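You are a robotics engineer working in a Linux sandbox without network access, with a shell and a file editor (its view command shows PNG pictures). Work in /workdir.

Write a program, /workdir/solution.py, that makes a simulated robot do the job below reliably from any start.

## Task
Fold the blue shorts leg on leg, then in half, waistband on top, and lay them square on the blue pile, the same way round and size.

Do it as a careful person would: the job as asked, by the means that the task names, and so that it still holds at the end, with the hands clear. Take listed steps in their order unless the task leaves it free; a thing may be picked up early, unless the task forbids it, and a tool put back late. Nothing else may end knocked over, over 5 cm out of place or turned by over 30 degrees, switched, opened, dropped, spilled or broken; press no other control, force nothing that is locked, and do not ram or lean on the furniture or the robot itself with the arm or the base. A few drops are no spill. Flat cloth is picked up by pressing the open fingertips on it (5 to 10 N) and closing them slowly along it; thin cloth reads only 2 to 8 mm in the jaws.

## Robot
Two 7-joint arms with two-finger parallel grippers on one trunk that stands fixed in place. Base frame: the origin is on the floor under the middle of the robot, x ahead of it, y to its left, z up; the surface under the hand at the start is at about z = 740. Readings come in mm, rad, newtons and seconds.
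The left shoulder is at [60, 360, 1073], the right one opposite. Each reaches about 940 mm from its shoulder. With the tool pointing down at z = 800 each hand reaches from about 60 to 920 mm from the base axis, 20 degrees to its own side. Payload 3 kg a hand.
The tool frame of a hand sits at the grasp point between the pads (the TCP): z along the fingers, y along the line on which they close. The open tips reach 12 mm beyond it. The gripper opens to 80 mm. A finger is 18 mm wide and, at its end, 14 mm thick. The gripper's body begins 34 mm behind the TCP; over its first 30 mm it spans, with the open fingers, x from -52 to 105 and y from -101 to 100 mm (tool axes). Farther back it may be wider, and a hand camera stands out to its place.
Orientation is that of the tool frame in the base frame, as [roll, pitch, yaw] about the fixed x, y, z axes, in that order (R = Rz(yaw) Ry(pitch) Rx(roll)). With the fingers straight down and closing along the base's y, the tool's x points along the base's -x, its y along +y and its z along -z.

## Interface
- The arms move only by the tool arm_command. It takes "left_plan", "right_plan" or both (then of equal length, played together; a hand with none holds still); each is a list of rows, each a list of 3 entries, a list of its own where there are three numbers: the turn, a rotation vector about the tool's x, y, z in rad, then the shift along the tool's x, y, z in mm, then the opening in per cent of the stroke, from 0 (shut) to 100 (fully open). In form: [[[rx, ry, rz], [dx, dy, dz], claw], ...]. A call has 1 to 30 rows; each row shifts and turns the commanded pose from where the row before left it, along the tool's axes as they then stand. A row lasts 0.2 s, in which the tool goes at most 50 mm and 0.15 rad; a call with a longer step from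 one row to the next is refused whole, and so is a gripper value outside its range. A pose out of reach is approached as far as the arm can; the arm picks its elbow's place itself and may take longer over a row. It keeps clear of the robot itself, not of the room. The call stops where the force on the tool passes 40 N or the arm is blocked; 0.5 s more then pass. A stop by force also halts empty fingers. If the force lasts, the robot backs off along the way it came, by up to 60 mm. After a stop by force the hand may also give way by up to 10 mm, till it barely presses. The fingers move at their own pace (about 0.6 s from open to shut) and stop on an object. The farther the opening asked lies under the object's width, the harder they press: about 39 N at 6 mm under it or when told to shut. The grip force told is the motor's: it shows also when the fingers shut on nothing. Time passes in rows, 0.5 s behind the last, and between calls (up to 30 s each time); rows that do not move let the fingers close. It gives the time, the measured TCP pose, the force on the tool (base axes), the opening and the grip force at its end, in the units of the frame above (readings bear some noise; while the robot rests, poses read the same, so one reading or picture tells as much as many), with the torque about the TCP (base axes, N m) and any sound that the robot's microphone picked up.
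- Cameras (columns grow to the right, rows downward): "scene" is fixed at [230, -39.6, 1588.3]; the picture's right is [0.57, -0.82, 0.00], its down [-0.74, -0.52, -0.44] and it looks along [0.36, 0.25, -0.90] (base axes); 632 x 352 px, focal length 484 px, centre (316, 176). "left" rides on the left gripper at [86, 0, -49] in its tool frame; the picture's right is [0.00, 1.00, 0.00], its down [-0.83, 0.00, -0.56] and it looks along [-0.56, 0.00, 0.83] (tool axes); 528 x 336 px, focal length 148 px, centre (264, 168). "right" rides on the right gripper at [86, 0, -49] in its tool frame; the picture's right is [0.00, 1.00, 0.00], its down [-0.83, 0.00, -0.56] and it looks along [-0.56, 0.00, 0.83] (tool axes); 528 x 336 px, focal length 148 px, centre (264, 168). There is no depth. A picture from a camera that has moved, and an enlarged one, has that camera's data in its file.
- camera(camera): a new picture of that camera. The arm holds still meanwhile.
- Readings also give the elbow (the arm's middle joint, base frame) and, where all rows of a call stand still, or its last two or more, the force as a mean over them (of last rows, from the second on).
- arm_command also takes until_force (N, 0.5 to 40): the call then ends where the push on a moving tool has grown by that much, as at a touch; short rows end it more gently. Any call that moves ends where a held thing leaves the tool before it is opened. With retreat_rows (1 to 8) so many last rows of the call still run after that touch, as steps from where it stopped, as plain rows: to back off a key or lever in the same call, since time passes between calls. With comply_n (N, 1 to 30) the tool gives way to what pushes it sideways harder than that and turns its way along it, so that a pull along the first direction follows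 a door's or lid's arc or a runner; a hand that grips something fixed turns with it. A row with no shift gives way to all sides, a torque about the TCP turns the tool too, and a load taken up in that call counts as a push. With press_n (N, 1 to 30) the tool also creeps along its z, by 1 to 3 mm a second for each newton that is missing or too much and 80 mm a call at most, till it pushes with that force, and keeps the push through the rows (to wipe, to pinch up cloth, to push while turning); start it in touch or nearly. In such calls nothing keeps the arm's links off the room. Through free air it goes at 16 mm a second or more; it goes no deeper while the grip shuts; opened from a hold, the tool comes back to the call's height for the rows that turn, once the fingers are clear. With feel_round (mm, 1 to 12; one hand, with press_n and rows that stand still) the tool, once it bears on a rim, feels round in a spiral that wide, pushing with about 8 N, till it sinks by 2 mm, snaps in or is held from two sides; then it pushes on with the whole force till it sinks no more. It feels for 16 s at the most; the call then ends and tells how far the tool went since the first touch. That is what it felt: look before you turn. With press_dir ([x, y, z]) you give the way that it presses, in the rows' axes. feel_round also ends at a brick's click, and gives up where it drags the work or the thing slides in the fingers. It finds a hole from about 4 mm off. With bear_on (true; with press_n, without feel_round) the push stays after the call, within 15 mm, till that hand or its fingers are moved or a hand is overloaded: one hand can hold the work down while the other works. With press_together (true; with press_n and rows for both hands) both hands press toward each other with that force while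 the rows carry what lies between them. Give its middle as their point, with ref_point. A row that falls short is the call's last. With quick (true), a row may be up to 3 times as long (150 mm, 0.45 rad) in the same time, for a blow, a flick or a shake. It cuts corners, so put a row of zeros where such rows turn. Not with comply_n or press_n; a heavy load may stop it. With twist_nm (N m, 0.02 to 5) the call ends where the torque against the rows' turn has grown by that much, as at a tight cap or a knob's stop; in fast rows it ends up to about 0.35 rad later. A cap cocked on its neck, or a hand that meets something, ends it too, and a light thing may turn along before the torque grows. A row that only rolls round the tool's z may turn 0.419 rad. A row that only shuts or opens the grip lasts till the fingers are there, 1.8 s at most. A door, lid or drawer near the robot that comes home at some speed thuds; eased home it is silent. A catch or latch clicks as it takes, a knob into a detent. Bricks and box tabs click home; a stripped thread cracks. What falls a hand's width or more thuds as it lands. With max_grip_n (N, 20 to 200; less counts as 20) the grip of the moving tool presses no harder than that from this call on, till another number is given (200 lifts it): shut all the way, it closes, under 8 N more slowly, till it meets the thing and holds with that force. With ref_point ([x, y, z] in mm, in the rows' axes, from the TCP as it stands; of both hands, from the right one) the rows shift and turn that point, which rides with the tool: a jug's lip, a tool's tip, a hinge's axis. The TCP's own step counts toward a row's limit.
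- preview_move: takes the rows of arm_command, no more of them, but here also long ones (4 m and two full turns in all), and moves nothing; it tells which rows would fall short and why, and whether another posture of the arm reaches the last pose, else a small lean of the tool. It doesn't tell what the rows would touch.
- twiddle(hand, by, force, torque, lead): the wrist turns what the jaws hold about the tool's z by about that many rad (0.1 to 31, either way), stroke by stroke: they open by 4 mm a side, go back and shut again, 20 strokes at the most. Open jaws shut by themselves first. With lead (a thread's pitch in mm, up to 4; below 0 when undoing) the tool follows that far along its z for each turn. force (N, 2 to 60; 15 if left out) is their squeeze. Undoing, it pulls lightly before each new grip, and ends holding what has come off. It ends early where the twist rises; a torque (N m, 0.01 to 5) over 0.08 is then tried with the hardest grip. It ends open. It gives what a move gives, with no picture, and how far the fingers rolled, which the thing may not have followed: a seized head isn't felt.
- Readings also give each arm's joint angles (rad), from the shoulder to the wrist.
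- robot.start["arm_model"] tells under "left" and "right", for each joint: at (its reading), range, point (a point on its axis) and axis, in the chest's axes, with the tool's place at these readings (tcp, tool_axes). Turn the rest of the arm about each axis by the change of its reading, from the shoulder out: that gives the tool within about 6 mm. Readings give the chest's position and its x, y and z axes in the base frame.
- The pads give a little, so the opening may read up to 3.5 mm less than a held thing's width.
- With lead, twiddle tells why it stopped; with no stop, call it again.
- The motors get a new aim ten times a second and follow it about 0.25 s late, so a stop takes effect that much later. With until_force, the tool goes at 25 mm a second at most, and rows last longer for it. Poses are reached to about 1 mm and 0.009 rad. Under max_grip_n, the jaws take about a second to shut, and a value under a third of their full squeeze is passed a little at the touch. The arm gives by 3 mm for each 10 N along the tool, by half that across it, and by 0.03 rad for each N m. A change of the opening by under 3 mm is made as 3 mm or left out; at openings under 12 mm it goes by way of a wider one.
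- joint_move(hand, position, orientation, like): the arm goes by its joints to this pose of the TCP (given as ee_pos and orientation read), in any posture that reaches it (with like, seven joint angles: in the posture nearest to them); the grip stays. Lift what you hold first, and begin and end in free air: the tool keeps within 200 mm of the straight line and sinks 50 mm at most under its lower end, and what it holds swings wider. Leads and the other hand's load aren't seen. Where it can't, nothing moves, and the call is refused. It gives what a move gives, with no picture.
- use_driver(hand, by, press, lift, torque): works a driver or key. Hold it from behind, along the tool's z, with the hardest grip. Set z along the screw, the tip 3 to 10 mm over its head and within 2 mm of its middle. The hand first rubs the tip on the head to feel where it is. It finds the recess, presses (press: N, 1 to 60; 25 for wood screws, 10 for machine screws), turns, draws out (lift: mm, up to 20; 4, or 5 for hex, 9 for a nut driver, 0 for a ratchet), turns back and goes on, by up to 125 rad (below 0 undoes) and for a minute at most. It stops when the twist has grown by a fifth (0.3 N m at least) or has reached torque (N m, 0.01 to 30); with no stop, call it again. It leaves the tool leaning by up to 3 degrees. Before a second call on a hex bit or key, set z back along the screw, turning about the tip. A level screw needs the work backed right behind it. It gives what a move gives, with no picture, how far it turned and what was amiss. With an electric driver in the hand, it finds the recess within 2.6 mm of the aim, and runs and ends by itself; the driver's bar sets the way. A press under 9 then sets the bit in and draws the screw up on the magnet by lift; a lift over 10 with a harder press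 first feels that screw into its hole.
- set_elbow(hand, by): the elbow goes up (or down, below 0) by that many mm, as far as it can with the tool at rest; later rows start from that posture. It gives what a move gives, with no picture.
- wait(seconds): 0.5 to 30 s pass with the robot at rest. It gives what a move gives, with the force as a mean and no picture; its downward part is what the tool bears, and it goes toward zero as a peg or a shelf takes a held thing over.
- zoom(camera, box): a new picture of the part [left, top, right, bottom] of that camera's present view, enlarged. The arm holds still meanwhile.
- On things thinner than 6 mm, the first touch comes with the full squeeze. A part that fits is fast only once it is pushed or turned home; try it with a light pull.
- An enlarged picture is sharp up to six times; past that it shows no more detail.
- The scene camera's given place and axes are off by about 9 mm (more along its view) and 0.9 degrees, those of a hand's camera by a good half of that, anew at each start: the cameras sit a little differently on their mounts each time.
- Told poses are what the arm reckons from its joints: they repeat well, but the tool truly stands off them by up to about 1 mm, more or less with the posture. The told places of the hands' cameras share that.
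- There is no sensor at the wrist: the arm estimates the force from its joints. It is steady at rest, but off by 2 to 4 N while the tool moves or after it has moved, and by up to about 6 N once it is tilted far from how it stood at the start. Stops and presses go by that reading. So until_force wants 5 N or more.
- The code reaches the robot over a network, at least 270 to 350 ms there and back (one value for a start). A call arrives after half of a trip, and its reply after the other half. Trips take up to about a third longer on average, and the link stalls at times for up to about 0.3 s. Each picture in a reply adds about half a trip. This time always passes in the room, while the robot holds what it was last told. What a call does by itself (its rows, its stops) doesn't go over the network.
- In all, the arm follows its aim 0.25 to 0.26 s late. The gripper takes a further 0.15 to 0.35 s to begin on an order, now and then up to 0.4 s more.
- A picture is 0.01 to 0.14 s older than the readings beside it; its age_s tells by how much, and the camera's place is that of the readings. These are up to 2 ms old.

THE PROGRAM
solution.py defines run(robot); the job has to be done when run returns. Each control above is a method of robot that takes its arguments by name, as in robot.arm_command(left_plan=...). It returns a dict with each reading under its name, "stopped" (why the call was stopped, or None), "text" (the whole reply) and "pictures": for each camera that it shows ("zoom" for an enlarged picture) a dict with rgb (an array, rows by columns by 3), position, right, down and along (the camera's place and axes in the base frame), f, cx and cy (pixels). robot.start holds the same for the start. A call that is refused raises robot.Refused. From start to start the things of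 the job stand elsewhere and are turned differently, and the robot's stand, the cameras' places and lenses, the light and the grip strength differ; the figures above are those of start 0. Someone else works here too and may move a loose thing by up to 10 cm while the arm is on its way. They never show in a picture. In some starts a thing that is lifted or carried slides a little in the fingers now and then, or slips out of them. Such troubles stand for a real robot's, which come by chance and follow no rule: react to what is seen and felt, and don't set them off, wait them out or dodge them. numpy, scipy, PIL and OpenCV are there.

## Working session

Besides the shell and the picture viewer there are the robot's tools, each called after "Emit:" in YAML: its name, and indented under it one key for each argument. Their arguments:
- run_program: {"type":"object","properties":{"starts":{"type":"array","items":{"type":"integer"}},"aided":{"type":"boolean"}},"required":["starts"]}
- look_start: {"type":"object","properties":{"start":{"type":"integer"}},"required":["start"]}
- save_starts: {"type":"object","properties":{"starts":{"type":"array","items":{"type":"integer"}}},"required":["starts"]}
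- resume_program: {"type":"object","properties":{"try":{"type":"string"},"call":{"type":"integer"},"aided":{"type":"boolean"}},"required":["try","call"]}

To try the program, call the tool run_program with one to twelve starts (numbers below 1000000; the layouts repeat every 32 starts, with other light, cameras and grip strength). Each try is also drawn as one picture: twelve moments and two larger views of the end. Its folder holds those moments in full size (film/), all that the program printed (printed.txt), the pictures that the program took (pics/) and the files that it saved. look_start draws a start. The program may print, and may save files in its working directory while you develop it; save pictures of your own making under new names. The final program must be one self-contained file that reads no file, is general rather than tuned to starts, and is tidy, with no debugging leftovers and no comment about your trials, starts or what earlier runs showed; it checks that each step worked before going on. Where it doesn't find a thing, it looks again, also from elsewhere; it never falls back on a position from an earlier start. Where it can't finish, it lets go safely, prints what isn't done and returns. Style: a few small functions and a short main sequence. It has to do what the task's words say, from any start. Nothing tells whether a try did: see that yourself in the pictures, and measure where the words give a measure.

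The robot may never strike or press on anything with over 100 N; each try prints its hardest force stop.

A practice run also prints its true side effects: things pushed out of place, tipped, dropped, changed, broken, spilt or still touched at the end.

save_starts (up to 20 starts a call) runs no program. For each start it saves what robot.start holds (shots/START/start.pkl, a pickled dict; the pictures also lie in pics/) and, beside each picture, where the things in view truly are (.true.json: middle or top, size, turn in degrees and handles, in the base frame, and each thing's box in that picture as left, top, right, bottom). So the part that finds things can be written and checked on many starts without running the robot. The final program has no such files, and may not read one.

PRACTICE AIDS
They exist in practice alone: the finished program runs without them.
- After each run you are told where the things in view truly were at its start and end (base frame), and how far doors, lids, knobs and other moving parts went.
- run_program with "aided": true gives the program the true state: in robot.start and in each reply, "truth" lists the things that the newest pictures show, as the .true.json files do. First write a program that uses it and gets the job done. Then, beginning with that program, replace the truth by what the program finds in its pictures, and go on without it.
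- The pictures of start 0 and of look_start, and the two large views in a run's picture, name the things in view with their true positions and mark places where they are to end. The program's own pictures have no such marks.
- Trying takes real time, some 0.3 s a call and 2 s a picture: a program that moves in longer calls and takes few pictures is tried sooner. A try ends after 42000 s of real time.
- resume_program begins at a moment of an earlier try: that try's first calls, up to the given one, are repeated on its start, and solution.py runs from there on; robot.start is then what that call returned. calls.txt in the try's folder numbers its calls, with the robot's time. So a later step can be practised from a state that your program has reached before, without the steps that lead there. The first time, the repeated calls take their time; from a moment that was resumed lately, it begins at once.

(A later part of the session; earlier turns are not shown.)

```bash
cd /workdir; ls; ls dev; cat dev/lib.py; cat dev/e7.py
```

```text
dev
pics
runs
shots
solution.py
start0
a.png
b.png
e1.py
e2.py
e3.py
e4.py
e5.py
e6.py
e7.py
e8.py
fake.py
ik.py
lib.py
m0.png
m1.png
m2.png
m3.png
mont.py
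om.py
pm.py
r1.py
r2.py
see.py
summ.py
t1.py
v1.py
v2.py
vm.py
import numpy as np, cv2, pickle, time
from scipy.spatial.transform import Rotation as Rot
HANDS=('left','right')
def down(yaw=0.0, tilt=(0,0,0)):
    """tool pointing down, yaw in deg about base z; tilt = rotvec (deg) in base axes applied afterwards"""
    return Rot.from_rotvec(np.radians(tilt))*Rot.from_euler('z',yaw,degrees=True)*Rot.from_euler('xyz',[np.pi,0,np.pi])
class Arms:
    def __init__(s,robot):
        s.r=robot; s.last=robot.start
        s.grip={h:(100.0 if robot.start[h+'_grip_width']>40 else 0.0) for h in HANDS}
    def pose(s,h):
        return np.array(s.last[h+'_ee_pos'],float), Rot.from_euler('xyz',s.last[h+'_orientation'])
    def rows(s,h,poses):
        p,R=s.pose(h); out=[]
        for q,Q,g in poses:
            out.append([(R.inv()*Q).as_rotvec().tolist(), R.inv().apply(np.array(q)-p).tolist(), float(g)])
            p,R=np.array(q,float),Q
        return out
    def play(s,paths,**kw):
        n=len(next(iter(paths.values())))
        for i in range(0,n,30):
            s.last=s.r.arm_command(**{h+'_plan':s.rows(h,P[i:i+30]) for h,P in paths.items()},**kw)
            for h,P in paths.items(): s.grip[h]=P[i:i+30][-1][2]
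            if s.last['stopped']:
                print('STOP',s.last['stopped']); break
        return s.last
    def move(s,step=40,turn=0.12,hold=0,**t):
        kw={k:t.pop(k) for k in list(t) if k not in HANDS}
        n=1; G={}
        for h,v in t.items():
            p,R=s.pose(h); q=np.array(v[0],float); Q=v[1] if len(v)>1 and v[1] is not None else R
            g=v[2] if len(v)>2 else s.grip[h]
            rv=(R.inv()*Q).as_rotvec()
            G[h]=(p,R,q,rv,g)
            n=max(n,int(np.ceil(np.linalg.norm(q-p)/step)),int(np.ceil(np.linalg.norm(rv)/turn)))
        paths={h:[(p+(q-p)*min(1,k/n),R*Rot.from_rotvec(rv*min(1,k/n)),g) for k in range(1,n+1+hold)] for h,(p,R,q,rv,g) in G.items()}
        return s.play(paths,**kw)
    def say(s,tag):
        L=s.last
        print(tag,'t',L['clock'],*[f"| {h[0]} {L[h+'_ee_pos']} {L[h+'_orientation']} F{L[h+'_wrist_force']} w{L[h+'_grip_width']} g{L[h+'_grip_force']}" for h in HANDS])
def project(pic,P):
    d=np.atleast_2d(P)-pic['position']; z=d@pic['along']
    return np.stack([pic['cx']+pic['f']*(d@pic['right'])/z,pic['cy']+pic['f']*(d@pic['down'])/z],-1),z
def ortho(pic,z=745,x=(200,950),y=(-750,650),res=1.0):
    X,Y=np.meshgrid(np.arange(x[1],x[0],-res),np.arange(y[1],y[0],-res),indexing='ij')
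    uv,d=project(pic,np.stack([X.ravel(),Y.ravel(),np.full(X.size,z)],-1))
    uv[d<=0]=-10
    uv=(uv-0.5).reshape(*X.shape,2).astype(np.float32)
    return cv2.remap(pic['rgb'],uv[...,0],uv[...,1],cv2.INTER_LINEAR)
def pinch(A,hands,force=7,n=12,end=0):
    g0={h:A.grip[h] for h in hands}
    z=[0,0,0]
    plans={h+'_plan':[[z,z,g0[h]]]*4+[[z,z,g0[h]+(end-g0[h])*k/n] for k in range(1,n+1)]+[[z,z,end]]*2 for h in hands}
    A.last=A.r.arm_command(press_n=force,**plans)
    for h in hands: A.grip[h]=end
def snap(A,cam='scene'):
    r=A.r.camera(camera=cam)
    for t in r.get('truth',[]):
        if t['name']=='blue shorts': print('   truth',{k:v for k,v in t.items() if k not in('box','name','corners')})
    return r['pictures'][cam]
def tool(yaw,lean=0.0,roll=0.0):
    """yaw of the garment frame (deg); lean: fingers point toward +u by that; roll: fingers point toward +v"""
    return Rot.from_euler('z',yaw,degrees=True)*Rot.from_euler('x',roll,degrees=True)*Rot.from_euler('y',-lean,degrees=True)
BASE=Rot.from_euler('xyz',[np.pi,0,np.pi]); FLIP=Rot.from_euler('z',np.pi)*BASE
def uv(yaw):
    a=np.radians(yaw); return np.array([np.cos(a),np.sin(a),0]),np.array([-np.sin(a),np.cos(a),0])
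Z=np.array([0,0,1.0])
def truth(r):
    return [t for t in r.get('truth',[]) if t['name']=='blue shorts'][0]
def pinch2(A,shift,force=7,n=8,wait=4):
    """shift: base-frame TCP travel per hand while closing"""
    z=[0,0,0]; plans={}
    for h,d in shift.items():
        g=A.grip[h]; s=(A.pose(h)[1].inv().apply(d)/n).tolist()
        plans[h+'_plan']=[[z,z,g]]*wait+[[z,s,g*(1-k/n)] for k in range(1,n+1)]+[[z,z,0]]*2
        A.grip[h]=0
    A.last=A.r.arm_command(press_n=force,**plans)
    if A.last['stopped']: print('STOP',A.last['stopped'])
LAYOUTS= {0: [526.8, 308.1, 1060.1], 1: [467.5, 320.4, 1011.6], 2: [599.4, 309.5, 1061.4], 3: [518.2, 354.3, 1013.8], 4: [542.4, 287.7, 1036.2], 5: [578.7, 287.8, 1061.8], 6: [446.5, 408.2, 1069.7], 7: [526.9, 290.1, 1073.4], 8: [534.1, 287.5, 1062.1], 9: [477.2, 343.9, 1039.7], 10: [436.6, 305.6, 1062.9], 11: [440.8, 284.0, 1050.7], 12: [607.3, 315.7, 984.1], 13: [503.7, 304.7, 1058.2], 14: [545.7, 313.9, 1077.0], 15: [438.9, 314.8, 1028.0], 16: [417.2, 344.4, 1027.3], 17: [457.7, 303.3, 994.2], 18: [543.4, 324.8, 995.4], 19: [514.7, 406.8, 1066.1], 20: [425.3, 399.9, 1007.1], 21: [495.0, 422.0, 1070.0], 22: [475.5, 224.0, 1064.7], 23: [468.7, 212.7, 1038.6], 24: [603.7, 329.9, 973.4], 25: [478.1, 304.1, 1003.2], 26: [538.2, 243.7, 1060.3], 27: [512.1, 327.4, 1081.6], 28: [477.2, 316.7, 973.0], 29: [624.8, 294.2, 973.0], 30: [375.5, 393.8, 1030.4], 31: [497.0, 485.1, 981.0]}
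def layout(robot):
    return min(LAYOUTS,key=lambda s:np.linalg.norm(np.array(LAYOUTS[s])-robot.start['left_ee_pos']))
def follow(A,way,step=35,turn=0.12,**kw):
    """way: list of {hand:(p,R,g)}; subdivides where needed"""
    cur={h:(*A.pose(h),A.grip[h]) for h in way[0]}; paths={h:[] for h in cur}
    for w in way:
        n=1
        for h in cur:
            n=max(n,int(np.ceil(np.linalg.norm(w[h][0]-cur[h][0])/step)),int(np.ceil((cur[h][1].inv()*w[h][1]).magnitude()/turn)))
        for h,(p,R,g) in cur.items():
            rv=(R.inv()*w[h][1]).as_rotvec()
            paths[h]+=[(p+(w[h][0]-p)*k/n,R*Rot.from_rotvec(rv*k/n),w[h][2]) for k in range(1,n+1)]
        cur=w
    return A.play(paths,**kw)
SH={'left':np.array([60,360,1073.]),'right':np.array([60,-360,1073.])}
def spare(h,p,R):
    z=R.apply([0,0,1]); d=np.array(p)-207*z-SH[h]; a=d@z; r=np.linalg.norm(d-a*z)
    return 719-np.hypot(a,r-88)
_LOG=[]
def log(*a):
    s=' '.join(str(np.round(x,1).tolist()) if isinstance(x,(np.ndarray,float,np.floating)) else str(x) for x in a)
    with open('log.txt','a') as f: f.write(s+'\n')
def _say(s,tag):
    L=s.last
    log(tag,'t',L['clock'],*[f"| {h[0]} {np.round(L[h+'_ee_pos']).astype(int).tolist()} F{L[h+'_wrist_force']} w{L[h+'_grip_width']}" for h in HANDS],L.get('stopped') or '')
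Arms.say=_say
def shot(A,cam,tag):
    r=A.r.camera(camera=cam); p=r['pictures'][cam]
    _LOG.append(tag); n=len(_LOG)
    cv2.imwrite(f'v{n:02d}_{tag}.png',p['rgb'][:,:,::-1])
    pickle.dump(p,open(f'v{n:02d}_{tag}.pkl','wb'))
    T=[t for t in r.get('truth',[]) if t['name']=='blue shorts']
    return p,(T[0] if T else None)
def frame(T):
    C=np.array(T['own_corners'],float); H=(C[0]+C[1])/2; d=(C[2]+C[3])/2-H; H[2]=752
    return H,np.degrees(np.arctan2(d[1],d[0]))
def check(A,**t):
    for h,v in t.items():
        e=np.linalg.norm(A.pose(h)[0]-v[0])
        if e>4: log('  SHORT',h,e,A.last['text'][:300].replace('\n',' '))
def go(A,step=45,turn=0.14,hold=0,**t):
    A.move(step=step,turn=turn,hold=hold,**t); check(A,**t)
def squeeze(A,spec,force,n=10,wait=4,end=0):
    """spec: hand -> TCP travel while the grip goes to end"""
    z=[0,0,0]; plans={}
    for h,d in spec.items():
        g=A.grip[h]; e=end[h] if isinstance(end,dict) else end; s=(A.pose(h)[1].inv().apply(d)/n).tolist()
        plans[h+'_plan']=[[z,z,g]]*wait+[[z,s,g+(e-g)*k/n] for k in range(1,n+1)]+[[z,z,e]]*2
        A.grip[h]=e
    A.last=A.r.arm_command(press_n=force,**plans)
def check(A,**t):
    for h,v in t.items():
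        e=np.linalg.norm(A.pose(h)[0]-v[0])
        if e>12: log('  SHORT',h,e,A.pose(h)[0],A.last[h+'_joint angles'],A.last.get('stopped') or '')
def _say(s,tag):
    L=s.last
    log(tag,*[f"| {np.round(L[h+'_ee_pos']).astype(int).tolist()} Fz{L[h+'_wrist_force'][2]} w{L[h+'_grip_width']}" for h in HANDS],(L.get('stopped') or '')[:70])
Arms.say=_say
def rel(P,H,th):
    u,v=uv(th); P=np.atleast_2d(np.array(P,float)); return np.round(np.c_[(P-H)@u,(P-H)@v,P[:,2]]).astype(int).tolist()
def eye(h,c,height=330):
    """pose that puts the hand's camera straight above c, looking down"""
    R=tool(90 if h=='right' else -90,-34)*BASE
    return np.array([c[0],c[1],745+height])-R.apply([86,0,-50]),R,100
def axes(yaw,roll=0): return Rot.from_euler('z',yaw,degrees=True)*Rot.from_euler('y',-roll,degrees=True)
PILES={}
PILES= {0: (525.0, -464.0, 7.0), 1: (628.0, -415.0, 0.0), 2: (496.0, -472.0, -7.0), 3: (664.0, -464.0, -24.0), 4: (509.0, -457.0, 13.0), 5: (552.0, -482.0, 5.0), 6: (443.0, -354.0, 1.0), 7: (625.0, -482.0, 13.0), 8: (461.0, -464.0, 3.0), 9: (523.0, -397.0, 5.0), 10: (506.0, -449.0, -11.0), 11: (509.0, -479.0, -4.0), 12: (508.0, -492.0, -8.0), 13: (603.0, -499.0, 9.0), 14: (635.0, -478.0, -20.0), 16: (522.0, -339.0, 2.0), 17: (638.0, -506.0, 4.0), 18: (524.0, -467.0, 19.0), 20: (478.0, -407.0, 4.0), 21: (546.0, -412.0, -15.0), 22: (616.0, -512.0, 4.0), 23: (577.0, -479.0, 6.0), 24: (525.0, -444.0, -10.0), 25: (603.0, -481.0, 6.0), 26: (646.0, -454.0, -3.0), 27: (527.0, -431.0, 0.0), 28: (661.0, -451.0, -3.0), 29: (587.0, -466.0, 13.0), 30: (534.0, -373.0, -19.0), 31: (612.0, -397.0, 1.0)}
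IDS=[0,3,4,5,7,11,18,22,24,27,28,29]
def stage_b(A,H,th,H2,k):
    s=225; half=287
    def at(H,th,z):
        u,v=uv(th)
        return {'left':(H+s*u+(half-20)*v+z*Z,tool(th-90)*BASE,60),'right':(H+s*u-(half-20)*v+z*Z,tool(th+90)*BASE,60)}
    go(A,**at(H,th,60)); go(A,step=25,**at(H,th,9))
    n=int(np.linalg.norm(H2-H)/12)+1
    W=[at(H+(H2-H)*max(i,0)/n,th*(1-max(i,0)/n),9) for i in range(-6,n+1)]
    A.play({h:[w[h] for w in W] for h in HANDS},press_n=5); A.say('slid')
    go(A,**at(H2,0,70))
def stage_c(A,H,th,k):
    u,v=uv(th); yw,ln,so=[(12,22,16),(30,27,10)][k%2]; short=[12,26][k//2%2]; pin=k//4%3; op=42; w=op*0.8
    e=uv(th+yw)[1]
    outer=H+so*u+311*v; ph=outer-(7+w/2)*e+3*Z; Rh=tool(th+yw,ln)*BASE
    pw=H+458*u+181*v+3*Z; Rw=tool(th,25)*FLIP
    log('C',yw,short,pin,'spare',spare('right',ph,Rh))
    go(A,left=(pw+130*Z-60*u+60*v,tool(th-100,0)*BASE,50),right=([400,0,900],tool(10,0)*BASE,op))
    go(A,left=(pw+70*Z,Rw,50),right=(ph+70*Z,Rh,op))
    back=lambda p,R,d:p-d*R.apply(Z)
    go(A,step=25,left=(back(pw,Rw,10),Rw),right=(back(ph,Rh,10),Rh))
    squeeze(A,{'left':-18*v,'right':-(w/2-2)*e},9); A.say('pinched')
    if min(A.last[h+'_grip_width'] for h in HANDS)<1: log('MISSED'); return False
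    sh=(A.pose('right')[0]-H)@u; rh=(A.pose('right')[0]-H)@v; rw=166
    log('sh,rh',sh,rh)
    def at(a,b,f,dz=0,cut=0):
        return {'right':(H+sh*u+a*(rh-cut)*v+(3+b*rh+dz)*Z,tool(th+yw*(1-f),ln+(-15-ln)*min(1,1.3*f))*BASE,0),
                'left':(H+458*u+a*rw*v+(3+b*rw+dz)*Z,tool(th,25+5*f)*FLIP,0)}
    W=[at(np.cos(a),np.sin(a),a/np.pi) for a in np.radians(np.linspace(6,95,15))]
    W+=[at(-(0.087+0.8*q),0.996-0.8*q+0.08*np.sin(np.pi*q),0.53+0.47*q,0,short*q) for q in np.linspace(0,1,14)[1:]]
    W.append(at(-1.02,0,1,13,short))
    follow(A,W,step=40); A.say('end'); check(A,**W[-1]); shot(A,'right','c_end_r')
    pl,pr=A.pose('left')[0],A.pose('right')[0]; Rl,Rr=A.pose('left')[1],A.pose('right')[1]
    W=[{'left':(pl-a*v+b*Z,Rl,50),'right':(pr-c*v+b*Z,Rr,50)} for a,b,c in[(5,0,5),(10,0,10),(15,0,15),(25,3,30),(35,6,45),(35,40,55),(30,80,45)]]
    follow(A,W); A.say('released')
    R=tool(th+90,0)*BASE
    def stroke(s,t0,t1): follow(A,[{'right':(H+(s+(z>55)*40)*u-t*v+z*Z,R,60)} for t,z in[(t0,50),(t0,9),((t0+t1)/2,9),(t1,9),(t1,25),(t1-5,60)]],step=25); A.say('stroke')
    go(A,left=(H+330*u+60*v+200*Z,tool(th-90)*BASE,60),right=(H+45*u-230*v+70*Z,R,60))
    if pin==2:
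        go(A,left=(H+120*u-70*v+50*Z,tool(th-90,10)*BASE,100)); go(A,step=25,left=(H+120*u-70*v+14*Z,))
        squeeze(A,{'left':0*u},5,n=1,end=100); A.say('pin')
    if pin: stroke(45,230,335)
    stroke(260,190,310)
    if pin==2: go(A,left=(A.pose('left')[0]+80*Z,))
    return True
def carry(A,H,th,k,pile):
    u,v=uv(th); sf=212; tl=[36,50][k%2]; tr=[268,256][k//2%2]; force=[10,14][k//4%2]; log('E',tl,tr,force)
    P={'left':H+sf*u-tl*v,'right':H+sf*u-tr*v}; R={'left':tool(th-90,18)*BASE,'right':tool(th+90,0)*BASE}
    go(A,**{h:(P[h]+60*Z,R[h],100) for h in HANDS}); go(A,step=25,**{h:(P[h]+6*Z-12*R[h].apply(Z),R[h],100) for h in HANDS})
    squeeze(A,{h:0*u for h in HANDS},force,n=14,wait=6); A.say('E pinched')
    if A.last['stopped']: squeeze(A,{h:0*u for h in HANDS},force,n=2,wait=0); A.say('E again')
    shot(A,'right','e_pinch')
    L=A.pose('left')[0]; W=(L-A.pose('right')[0])@v+3
    Pc=np.array([pile[0],pile[1],798.]); ps=pile[2]; pu,pv=uv(ps)
    F=Pc-103*pu+(150-(tl-10))*pv
    def at(L,yaw,roll,lean,g=0):
        return {'left':(L,axes(yaw,roll)*tool(-90,lean)*BASE,g),'right':(L-W*uv(yaw)[1],axes(yaw,roll*0.6)*tool(90,0)*BASE,g)}
    while spare('left',F,axes(ps,25)*tool(-90,30)*BASE)<14: F=F+2*np.array([-0.6,0.7,0.4])
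    D=[240,270][k//6]; pw=[1,0.5][k//6]
    for ph in range(0,90,2):
        top=F+D*uv(ps+ph)[0]+245*Z
        if spare('left',top,axes(ps+ph,60)*tool(-90,30)*BASE)>12: break
    log('wiper',ph,'F',rel(F,Pc,ps),'D',D,pw)
    follow(A,[at(L+z*Z,th,0,18) for z in(20,50,300)],step=30); A.say('lifted'); shot(A,'scene','hang')
    L=A.pose('left')[0]; T=top+15*Z; n=18
    ease=lambda q:q*q*(3-2*q)
    follow(A,[at(L+(T-L)*ease(q),th+(ps+ph-th)*ease(q),60*ease(q),18+12*ease(q)) for q in list(np.linspace(0,1,n)[1:])+[1,1]],step=48,turn=0.145); A.say('top'); shot(A,'scene','top')
    way=[at(F+(top-F)*q,ps+ph*q**pw,25+35*q,30) for q in np.linspace(1,0,19)]
    follow(A,way[:10]); shot(A,'scene','half'); follow(A,way[10:]); A.say('laid'); check(A,**way[-1]); shot(A,'scene','laid'); shot(A,'right','laid_r')
    if k%3==0: W2=[(5,0,20),(10,0,40),(20,2,60),(35,4,60),(55,10,60),(70,40,60),(80,90,60)]
    elif k%3==1: W2=[(0,0,20),(0,0,30),(8,8,40),(18,20,40),(35,40,40),(50,80,40)]
    else: W2=[(0,0,20),(0,2,50),(0,5,80),(5,20,80),(10,50,80),(20,90,80)]
    log('release',k%3)
    follow(A,[at(F-a*pu+b*Z,ps,25,30,g) for a,b,g in W2]); A.say('let go')
def run(robot):
    A=Arms(robot); t0=time.time(); lay=layout(robot); k=IDS.index(lay); pile=PILES[lay]
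    H,th=frame(truth(robot.start))
    go(A,right=eye('right',[pile[0],pile[1]+45]),left=eye('left',H+240*uv(th)[0]+100*uv(th)[1],400)); shot(A,'right','pile'); shot(A,'left','flat')
    stage_b(A,H,th,np.array([285,80,752.]),k)
    go(A,left=eye('left',[525,100],400),right=([470,-300,900],tool(40,0)*BASE,100))
    p,T=shot(A,'left','b_end'); log('after B',T['own_corners'],time.time()-t0)
    H,th=frame(T); u,v=uv(th)
    if not stage_c(A,H,th,k): return
    go(A,left=(H+212*u+260*v+150*Z,tool(th-90)*BASE,100)); go(A,right=eye('right',H+240*u-85*v))
    p,T=shot(A,'right','c_done'); log('after C',rel(T['own_corners'],H,th),T['top_z'],time.time()-t0)
    go(A,right=(H+212*u-260*v+150*Z,tool(th+90)*BASE,100))
    carry(A,H,th,k,pile)
    go(A,left=([450,150,950],tool(-60)*BASE,100)); go(A,right=eye('right',[pile[0],pile[1]+45]))
    p,T=shot(A,'right','done'); shot(A,'scene','done_s'); Pc=np.array([pile[0],pile[1],0])
    log('after E',rel(T['own_corners']+[T['neck']],Pc,pile[2]),T['top_z'],time.time()-t0)
```

```bash
cd /workdir; cat dev/see.py; cat dev/t1.py; cat dev/e8.py
```

```text
import cv2
import numpy as np
from scipy.ndimage import gaussian_filter1d, map_coordinates
from scipy.optimize import least_squares
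from scipy.spatial.transform import Rotation as Rot
TABLE=740.0
FLAT=TABLE+4
GRIPPER=np.array([[226,190],[302,190],[368,262],[528,262],[528,336],[0,336],[0,262],[160,262]])
class View:
    def __init__(s,hand,pic):
        s.hand=hand; s.pic=pic; s.axes=np.array([pic['right'],pic['down'],pic['along']],float).T
        rgb=cv2.GaussianBlur(pic['rgb'].astype(np.float32),(0,0),0.7); s.rgb=rgb
        s.free=np.zeros(rgb.shape[:2],np.uint8); s.free[3:-3,3:-3]=1; cv2.fillPoly(s.free,[GRIPPER],0)
        hue=(rgb[...,2]+8)/(rgb[...,0]+8)
        lit=(s.free>0)&(rgb.max(2)>40)
        plain=np.percentile(hue[lit],30); blue=lit&(hue>1.4*plain)
        rim=lit&~blue&(cv2.dilate(blue.astype(np.uint8),np.ones((15,15)))>0)
        excess=rgb[...,2]-np.median(hue[rim] if rim.any() else plain)*rgb[...,0]
        s.blue=excess/(np.median(excess[blue]) if blue.any() else 255)
    def camera(s,mount):
        e=mount[s.hand]
        return np.array(s.pic['position'])+s.axes@e[:3], s.axes@Rot.from_rotvec(e[3:6]).as_matrix(), s.pic['f']*(1+e[6])
    def pixels(s,P,mount):
        o,A,f=s.camera(mount); d=(P-o)@A
        return f*d[...,:2]/np.maximum(d[...,2:],1)+[s.pic['cx']-0.5,s.pic['cy']-0.5]
    def points(s,px,z,mount):
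        o,A,f=s.camera(mount); d=np.c_[(px-[s.pic['cx']-0.5,s.pic['cy']-0.5])/f,np.ones(len(px))]@A.T
        return o+d*((z-o[2])/d[:,2:])
def sample(img,px): return map_coordinates(img,[px[...,1],px[...,0]],order=1,mode='nearest')
X0,X1,Y0,Y1,RES=150,1050,-800,750,2.0
def grid(z):
    x,y=np.meshgrid(np.arange(X0,X1,RES),np.arange(Y0,Y1,RES),indexing='ij')
    return np.stack([x,y,np.full_like(x,z)],-1)
def blobs(views,z,mount):
    P=grid(z); total=np.zeros(P.shape[:2]); weight=total+1e-9
    for v in views:
        px=v.pixels(P,mount).astype(np.float32); o=v.camera(mount)[0]
        w=cv2.remap(v.free,px,None,cv2.INTER_NEAREST)*((o[2]-z)/np.linalg.norm(P-o,axis=-1))**6
        total+=w*cv2.remap(v.blue,px,None,cv2.INTER_LINEAR); weight=weight+w
    mask=cv2.morphologyEx((total/weight>0.5).astype(np.uint8),cv2.MORPH_OPEN,np.ones((3,3)))
    cs=sorted(cv2.findContours(mask,cv2.RETR_EXTERNAL,cv2.CHAIN_APPROX_NONE)[0],key=cv2.contourArea,reverse=True)
    return [P[c[:,0,1],c[:,0,0]] for c in cs if cv2.contourArea(c)*RES**2>150**2]
def calibrate(views,outline,free=(1,1,1,1,1,1,1)):
    zero={h:np.zeros(7) for h in('left','right')}; sd=np.array([6,6,8,.01,.01,.01,.01])*free
    E,F=[],[]
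    poly=outline[:,:2].astype(np.float32)
    for v in views:
        big=(cv2.resize(v.blue,None,fx=3,fy=3,interpolation=cv2.INTER_CUBIC)>0.5).astype(np.uint8)
        sdf=(cv2.distanceTransform(1-big,cv2.DIST_L2,0)-cv2.distanceTransform(big,cv2.DIST_L2,0)+big-0.5)/3
        F.append(cv2.resize(sdf,None,fx=1/3,fy=1/3,interpolation=cv2.INTER_AREA))
        ys,xs=np.nonzero(big-cv2.erode(big,np.ones((3,3)))); px=(np.c_[xs,ys][::9]+0.5)/3-0.5
        px=px[sample(v.free,px)>0]
        near=[abs(cv2.pointPolygonTest(poly,tuple(p[:2]),True))<25 for p in v.points(px,FLAT,zero)]
        E.append(px[near])
    pairs=[]
    for i,a in enumerate(views):
        for j,b in enumerate(views):
            if i!=j and len(E[i]):
                ok=sample(cv2.erode(b.free,np.ones((17,17))),b.pixels(a.points(E[i],FLAT,zero),zero))>0
                pairs.append((a,E[i][ok],b,F[j]))
    def mount(x): return {'left':x[:7]*sd,'right':x[7:]*sd}
    def res(x):
        m=mount(x)
        return np.concatenate([sample(f,b.pixels(a.points(px,FLAT,m),m)) for a,px,b,f in pairs]+[x*1.0])
    r=least_squares(res,np.zeros(14),loss='soft_l1',f_scale=0.7,diff_step=None,x_scale=1.0,max_nfev=30)
    return mount(r.x),np.median(np.abs(r.fun[:-14]))
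def uv(yaw):
    a=np.radians(yaw); return np.array([np.cos(a),np.sin(a),0]),np.array([-np.sin(a),np.cos(a),0])
def square_up(P):
    def score(yaw):
        return sum((gaussian_filter1d(np.bincount((P@d-(P@d).min()+10.5).astype(int)).astype(float),2.5,mode='constant')**2).sum() for d in uv(yaw))
    return max(np.arange(-40,40,0.25),key=score)
import sys,glob,pickle,time; sys.path.insert(0,'/workdir/dev')
from see import *
from lib import PILES
PILES.update({15:(591,-346,-16),19:(695,-447,4)})
def load(s,t): return View({'l':'left','r':'right'}[t[-1]],pickle.load(open(glob.glob(f'/workdir/runs/012_start{s}/v??_{t}.pkl')[0],'rb')))
zero={h:np.zeros(7) for h in('left','right')}
def corners(P):
    yaw=square_up(P); u,v=uv(yaw)
    return np.array([P[np.argmax(P@(a*u+b*v))] for a,b in[(-1,1),(-1,-1),(1,-.6),(1,.6)]])[:,:2],yaw
if __name__=='__main__':
  sets=sys.argv[1].split(','); free=eval(sys.argv[2]) if len(sys.argv)>2 else (1,)*7
  for s in [1,2,6,8,9,14,15,16,17,19,21,30]:
    st=pickle.load(open(f'/workdir/runs/012_start{s}/start.pkl','rb')); T=np.array([t for t in st['truth'] if t['name']=='blue shorts'][0]['own_corners'])[:,:2]
    V={t:load(s,t) for t in ['al','ar']+sets}; t0=time.process_time()
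    B=blobs([V['al'],V['ar']],FLAT,zero); e0=corners(B[0])[0]-T
    m,res=calibrate([V[t] for t in sets],B[0],free)
    B=blobs([V['al'],V['ar']],FLAT,m); C,yaw=corners(B[0])
    print(s,len(B),'raw',np.abs(e0).max().round(),'cal',(C-T).round().astype(int).tolist(),'res',res.round(2),'L',m['left'][:3].round().astype(int),np.degrees(m['left'][3:6]).round(1),m['left'][6].round(3),'R',m['right'][:3].round().astype(int),m['right'][6].round(3),round(time.process_time()-t0,1))
IDS=[1,2,6,8,9,14,15,16,17,19,21,30]
def cam(h,x,y,height,yaw,lean=-34,g=0):
    R=tool(yaw,lean)*BASE
    return np.array([x,y,740+height])-R.apply([86,0,-50]),R,g
def both(A,tag,**t):
    go(A,hold=1,**t)
    for h in t: p,T=shot(A,h,tag+h[0])
    return T
def run(robot):
    A=Arms(robot); t0=time.time(); lay=layout(robot); k=IDS.index(lay)
    pickle.dump(robot.start,open('start.pkl','wb'))
    both(A,'a',left=cam('left',520,300,420,0,-28),right=cam('right',520,-250,420,0,-28))
    r=robot.camera(camera='right'); P=[t for t in r['truth'] if t['name'].startswith('folded')]; log('pile',P)
    H,th=frame(truth(robot.start)); u,v=uv(th); M=H+240*u; pc=P[0]['centre']
    both(A,'b',left=cam('left',M[0],M[1]+150,330,-90),right=cam('right',pc[0],pc[1]+50,400,90))
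    both(A,'c',left=cam('left',M[0],M[1]+50,420,-90),right=cam('right',pc[0],pc[1]+80,250,90))
    both(A,'d',left=cam('left',M[0]-20,M[1]+380,330,30,-28),right=cam('right',M[0],M[1]-120,360,90))
    both(A,'e',left=cam('left',M[0]-30,M[1]+190,400,0,-30),right=cam('right',M[0]-30,M[1]-190,400,0,-30))
    log('views',time.time()-t0,A.last['clock'])
    xh,c=[(275,80),(275,110),(275,135),(275,160),(333,125),(333,150)][k%6]; yw,ln=[(14,22),(30,27)][k//6]
    H=np.array([xh,c,762.]); u,v=uv(0); sh=25; rh=273; rw=166
    def at(a,b,f,roll,keep):
        bump=np.interp(f,[0,0.05,0.2,0.4,0.7,1],[0,0.1,1,1,0,0])
        lean=np.interp(f,[0,0.3,0.6,1],[ln,ln*keep,0,-15])
        return {'right':(H+sh*u+a*rh*v+(3+b*rh)*Z,Rot.from_euler('x',roll*bump,degrees=True)*tool(yw*(1-f),lean)*BASE,0),
                'left':(H+458*u+a*rw*v+(3+b*rw)*Z,tool(0,25+5*f)*FLIP,0)}
    w=at(1,0,0,0,1)
    go(A,left=(w['left'][0]+130*Z-60*u+60*v,tool(-100,0)*BASE,0),right=([400,0,900],tool(10,0)*BASE,0))
    go(A,**{h:(w[h][0]+70*Z,w[h][1]) for h in w}); go(A,**w); A.say('at'); log('case',xh,c,yw,spare('right',*w['right'][:2]),A.last['left_elbow'])
    for roll in(0,15,30,45):
        for keep in(1,0.5,0):
            W=[at(np.cos(a),np.sin(a),a/np.pi,roll,keep) for a in np.radians(np.linspace(6,95,15))]
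            W+=[at(-(0.087+0.8*q),0.996-0.8*q+0.08*np.sin(np.pi*q),0.53+0.47*q,roll,keep) for q in np.linspace(0,1,14)[1:]]+[at(-1,0.03,1,roll,keep)]
            r=robot.preview_move(**{h+'_plan':A.rows(h,[w[h] for w in W]) for h in HANDS})
            log('PV',roll,keep,r['text'].replace('\n',' ')[:700])
    log(time.time()-t0)
```

```bash
cd /workdir; cat dev/vm.py dev/om.py dev/pm.py dev/fake.py; ls runs | tr '\n' ' '; ls runs/011_start3 runs/012_start1; ls shots | wc -l; nproc; free -g
```

```text
"""montage of one tagged picture over all starts of a run: vm.py RUNNO tag[,tag] [cols] [starts]"""
import sys,glob,cv2,numpy as np,os,re
run,tags=sys.argv[1],sys.argv[2].split(','); cols=int(sys.argv[3]) if len(sys.argv)>3 else 4
ds=sorted(glob.glob(f'runs/{run}_start*'),key=lambda d:int(d.split('start')[1]))
if len(sys.argv)>4: ds=[f'runs/{run}_start{s}' for s in sys.argv[4].split(',')]
W=1680//cols; H=int(W*0.62); ims=[]
for d in ds:
    for t in tags:
        for f in sorted(glob.glob(f'{d}/v[0-9][0-9]_{t}.png')) or [None]:
            im=cv2.resize(cv2.imread(f),(W,H),interpolation=cv2.INTER_AREA) if f else np.zeros((H,W,3),np.uint8)
            cv2.putText(im,d.split('start')[1]+' '+(os.path.basename(f)[4:-4] if f else t),(4,16),0,0.55,(0,0,255),2); ims.append(im)
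while len(ims)%cols: ims.append(np.zeros((H,W,3),np.uint8))
cv2.imwrite('dev/a.png',np.vstack([np.hstack(ims[i:i+cols]) for i in range(0,len(ims),cols)]))
"""ortho montage: om.py RUNNO tag x0,x1,y0,y1 [cols] [starts] [z]"""
import sys,glob,cv2,numpy as np,os,pickle
sys.path.insert(0,'dev'); from lib import ortho
run,tags=sys.argv[1],sys.argv[2].split(','); x0,x1,y0,y1=map(int,sys.argv[3].split(',')); cols=int(sys.argv[4])
ds=sorted(glob.glob(f'runs/{run}_start*'),key=lambda d:int(d.split('start')[1]))
if len(sys.argv)>5 and sys.argv[5]!='-': ds=[f'runs/{run}_start{s}' for s in sys.argv[5].split(',')]
z=float(sys.argv[6]) if len(sys.argv)>6 else 748
res=(y1-y0)/(1680//cols); ims=[]
for d in ds:
  for t in tags:
    for f in sorted(glob.glob(f'{d}/v[0-9][0-9]_{t}.pkl')):
        im=ortho(pickle.load(open(f,'rb')),z,(x0,x1),(y0,y1),res)[:,:,::-1].copy()
        im=np.clip(255*(im/255.)**0.8,0,255).astype(np.uint8)
        cv2.putText(im,d.split('start')[1]+' '+os.path.basename(f)[4:-4],(4,16),0,0.55,(0,0,255),2); ims.append(im)
while len(ims)%cols: ims.append(np.zeros_like(ims[0]))
cv2.imwrite('dev/a.png',np.vstack([np.hstack(ims[i:i+cols]) for i in range(0,len(ims),cols)]))
"""ortho montage in the pile's frame: pm.py RUNNO tags cols [starts]"""
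import sys,glob,cv2,numpy as np,os,pickle
sys.path.insert(0,'dev'); from lib import *
run,tags,cols=sys.argv[1],sys.argv[2].split(','),int(sys.argv[3])
ds=sorted(glob.glob(f'runs/{run}_start*'),key=lambda d:int(d.split('start')[1]))
if len(sys.argv)>4: ds=[f'runs/{run}_start{s}' for s in sys.argv[4].split(',')]
W=1680//cols; res=460/W; ims=[]
for d in ds:
  sid=int(d.split('start')[1]); x,y,ps=PILES[sid%32]; u,v=uv(ps)
  for t in tags:
    for f in sorted(glob.glob(f'{d}/v[0-9][0-9]_{t}.pkl')):
        p=pickle.load(open(f,'rb')); S,T=np.meshgrid(np.arange(190,-190,-res),np.arange(230,-230,-res)[:W],indexing='ij')
        q,_=project(p,np.array([x,y,772 if t=='pile' else 785])+S.reshape(-1,1)*u+T.reshape(-1,1)*v); q=(q-0.5).reshape(*S.shape,2).astype(np.float32)
        im=cv2.remap(p['rgb'],q[...,0],q[...,1],cv2.INTER_CUBIC)[:,:,::-1].copy(); im=np.clip(255*(im/255.)**0.8,0,255).astype(np.uint8)
        cv2.rectangle(im,(int((230-158.5)/res),int((190-139)/res)),(int((230+158.5)/res),int((190+139)/res)),(0,255,255),1)
        cv2.putText(im,f'{sid} '+os.path.basename(f)[4:-4],(4,16),0,0.55,(0,0,255),2); ims.append(im)
while len(ims)%cols: ims.append(np.zeros_like(ims[0]))
cv2.imwrite('dev/a.png',np.vstack([np.hstack(ims[i:i+cols]) for i in range(0,len(ims),cols)]))
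"""kinematic stand-in for the robot: catches python errors and reach shortfalls"""
import sys,pickle,json,os,numpy as np,importlib.util
from scipy.spatial.transform import Rotation as Rot
sid=int(sys.argv[1]); st=pickle.load(open(f'/workdir/shots/{sid}/start.pkl','rb'))
T={}
for c in['scene','left','right']:
    for t in json.load(open(f'/workdir/shots/{sid}/pics/000_{c}.true.json'))['things']: T[(t['name'],tuple(t['centre']))]=t
st['truth']=list(T.values())
sp=importlib.util.spec_from_file_location('s','/workdir/solution.py'); S=importlib.util.module_from_spec(sp); sp.loader.exec_module(S)
os.makedirs('/tmp/fk',exist_ok=True); os.chdir('/tmp/fk'); open('log.txt','w')
sys.path.insert(0,'/workdir/dev'); import ik as IK
class Refused(Exception): pass
class R:
    start=st; Refused=Refused
    def __init__(s): s.s=dict(st); s.s['stopped']=None; s.s['text']=''; s.n=0; s.q={h:st[h+'_joint angles'] for h in('left','right')}; s.seen=set()
    def arm_command(s,**k):
        s.s=dict(s.s); s.n+=1
        assert len({len(k[h+'_plan']) for h in('left','right') if h+'_plan' in k})==1
        for h in('left','right'):
            if h+'_plan' not in k: continue
            p=np.array(s.s[h+'_ee_pos']); Q=Rot.from_euler('xyz',s.s[h+'_orientation']); m=1e9; M=0
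            assert 1<=len(k[h+'_plan'])<=30
            for r,d,g in k[h+'_plan']:
                assert np.linalg.norm(d)<=50 and np.linalg.norm(r)<=0.15 and 0<=g<=100,(r,d,g)
                p=p+Q.apply(d); Q=Q*Rot.from_rotvec(r); m=min(m,S.spare(h,p,Q)); M=max(M,S.spare(h,p,Q))
                if os.environ.get('IK'):
                    s.q[h],e,a,mg=IK.ik(h,s.q[h],p,Q,7)
                    if (e>3 or mg.min()<0.02) and (s.n,h) not in s.seen: s.seen.add((s.n,h)); print('call',s.n,h,'ik',round(e),'joint',mg.argmin()+1,p.round(),s.q[h].round(2))
            if 'press_n' in k: p=p+Q.apply([0,0,1])*(p[2]-756)/-Q.apply([0,0,1])[2] if p[2]<775 else p
            if m<10: print('call',s.n,h,'reach margin',round(m),p.round())
            if M>505: print('call',s.n,h,'too near',round(719-M),p.round())
            s.s[h+'_ee_pos']=p.tolist(); s.s[h+'_orientation']=Q.as_euler('xyz').tolist(); s.s[h+'_grip_width']=max(5,g*0.8); n=len(k[h+'_plan'])
        s.s['clock']=round(s.s['clock']+0.2*n+0.85,1)
        return s.s
    def camera(s,camera):
        s.s=dict(s.s); s.s['clock']=round(s.s['clock']+0.6,1)
        if len(sys.argv)>2:
            for t in s.s['truth']:
                if t['name']=='blue shorts': t['own_corners']=[[285,397,746],[285,-237,746],[765,-116,746],[765,276,746]]
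        return s.s
R.preview_move=lambda s,**k:{"text":""}
r=R(); S.run(r); print('calls',r.n,'clock',r.s['clock'])
002_start1 004_start0 005_start0 006_start0 006_start3 007_start0 007_start3 007_start4 007_start5 008_start4 009_start4 010_start0 010_start11 010_start18 010_start22 010_start24 010_start27 010_start28 010_start29 010_start3 010_start4 010_start5 010_start7 011_start0 011_start11 011_start18 011_start22 011_start24 011_start27 011_start28 011_start29 011_start3 011_start4 011_start5 011_start7 012_start1 012_start14 012_start15 012_start16 012_start17 012_start19 012_start2 012_start21 012_start30 012_start6 012_start8 012_start9 runs/011_start3:
calls.txt
film
film.png
log.txt
pics
printed.txt
solution.py
v01_pile.pkl
v01_pile.png
v02_flat.pkl
v02_flat.png
v03_b_end.pkl
v03_b_end.png
v04_c_end_r.pkl
v04_c_end_r.png
v05_c_done.pkl
v05_c_done.png
v06_e_pinch.pkl
v06_e_pinch.png
v07_hang.pkl
v07_hang.png
v08_top.pkl
v08_top.png
v09_half.pkl
v09_half.png
v10_laid.pkl
v10_laid.png
v11_laid_r.pkl
v11_laid_r.png
v12_done.pkl
v12_done.png
v13_done_s.pkl
v13_done_s.png

runs/012_start1:
calls.txt
film
film.png
log.txt
pics
printed.txt
solution.py
start.pkl
v01_al.pkl
v01_al.png
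v02_ar.pkl
v02_ar.png
v03_bl.pkl
v03_bl.png
v04_br.pkl
v04_br.png
v05_cl.pkl
v05_cl.png
v06_cr.pkl
v06_cr.png
v07_dl.pkl
v07_dl.png
v08_dr.pkl
v08_dr.png
v09_el.pkl
v09_el.png
v10_er.pkl
v10_er.png
32
2
               total        used        free      shared  buff/cache   available
Mem:               3           0           3           0           0           3
Swap:              0           0           0
```

View /workdir/start0/pics/000_scene.png

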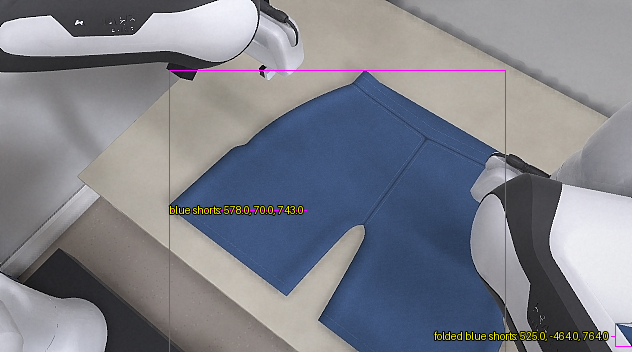

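```bash
cd /workdir; python3 dev/vm.py 012 al,ar,bl,br,cl,cr 3 1,19 ; cp dev/a.png dev/b.png; python3 dev/pm.py 011 pile,done 6 0,3,4,5,7,11,18,22,24,27,28,29; cat runs/011_start5/log.txt
```

```text
slid | [511, 347, 755] Fz3.2 w47.9 | [512, -188, 755] Fz7.1 w47.9 
after B [[287.0, 391.0, 743.0], [295.0, -237.0, 743.0], [767.0, -117.0, 745.0], [765.0, 277.0, 749.0]] 178.6
C 30 26 0 spare 81.3
pinched | [750, 243, 758] Fz10.0 w8.8 | [320, 359, 757] Fz10.3 w3.8 
sh,rh 30.6 281.4
end | [750, -91, 764] Fz2.2 w8.6 | [322, -186, 765] Fz1.0 w3.6 
released | [750, -120, 842] Fz-1.0 w39.7 | [322, -231, 844] Fz-1.1 w39.5 
stroke | [620, 138, 952] Fz-1.1 w47.7 | [592, -227, 813] Fz-0.5 w47.5 
after C [[13, -300, 775], [3, -320, 742], [478, -199, 744], [470, -191, 765]] 775.0 668.5
E 50 256 10
E pinched | [503, 26, 760] Fz10.1 w10.9 | [507, -177, 757] Fz8.3 w10.1 
wiper 8 F [[-103, 110, 798]] D 240 1
lifted | [505, 25, 1055] Fz-2.5 w9.9 | [504, -180, 1055] Fz-1.4 w9.9 
top | [673, -328, 1057] Fz-3.0 w8.4 | [720, -528, 1057] Fz1.6 w9.2 
laid | [441, -381, 800] Fz1.9 w8.4 | [458, -587, 799] Fz1.5 w9.4 
release 0
let go | [360, -387, 887] Fz-0.9 w47.7 | [378, -592, 886] Fz-0.2 w48.5 
after E [[50, -101, 773], [89, -127, 783], [134, -49, 775], [122, -49, 795], [138, 130, 795]] 807.0 1619.0
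```

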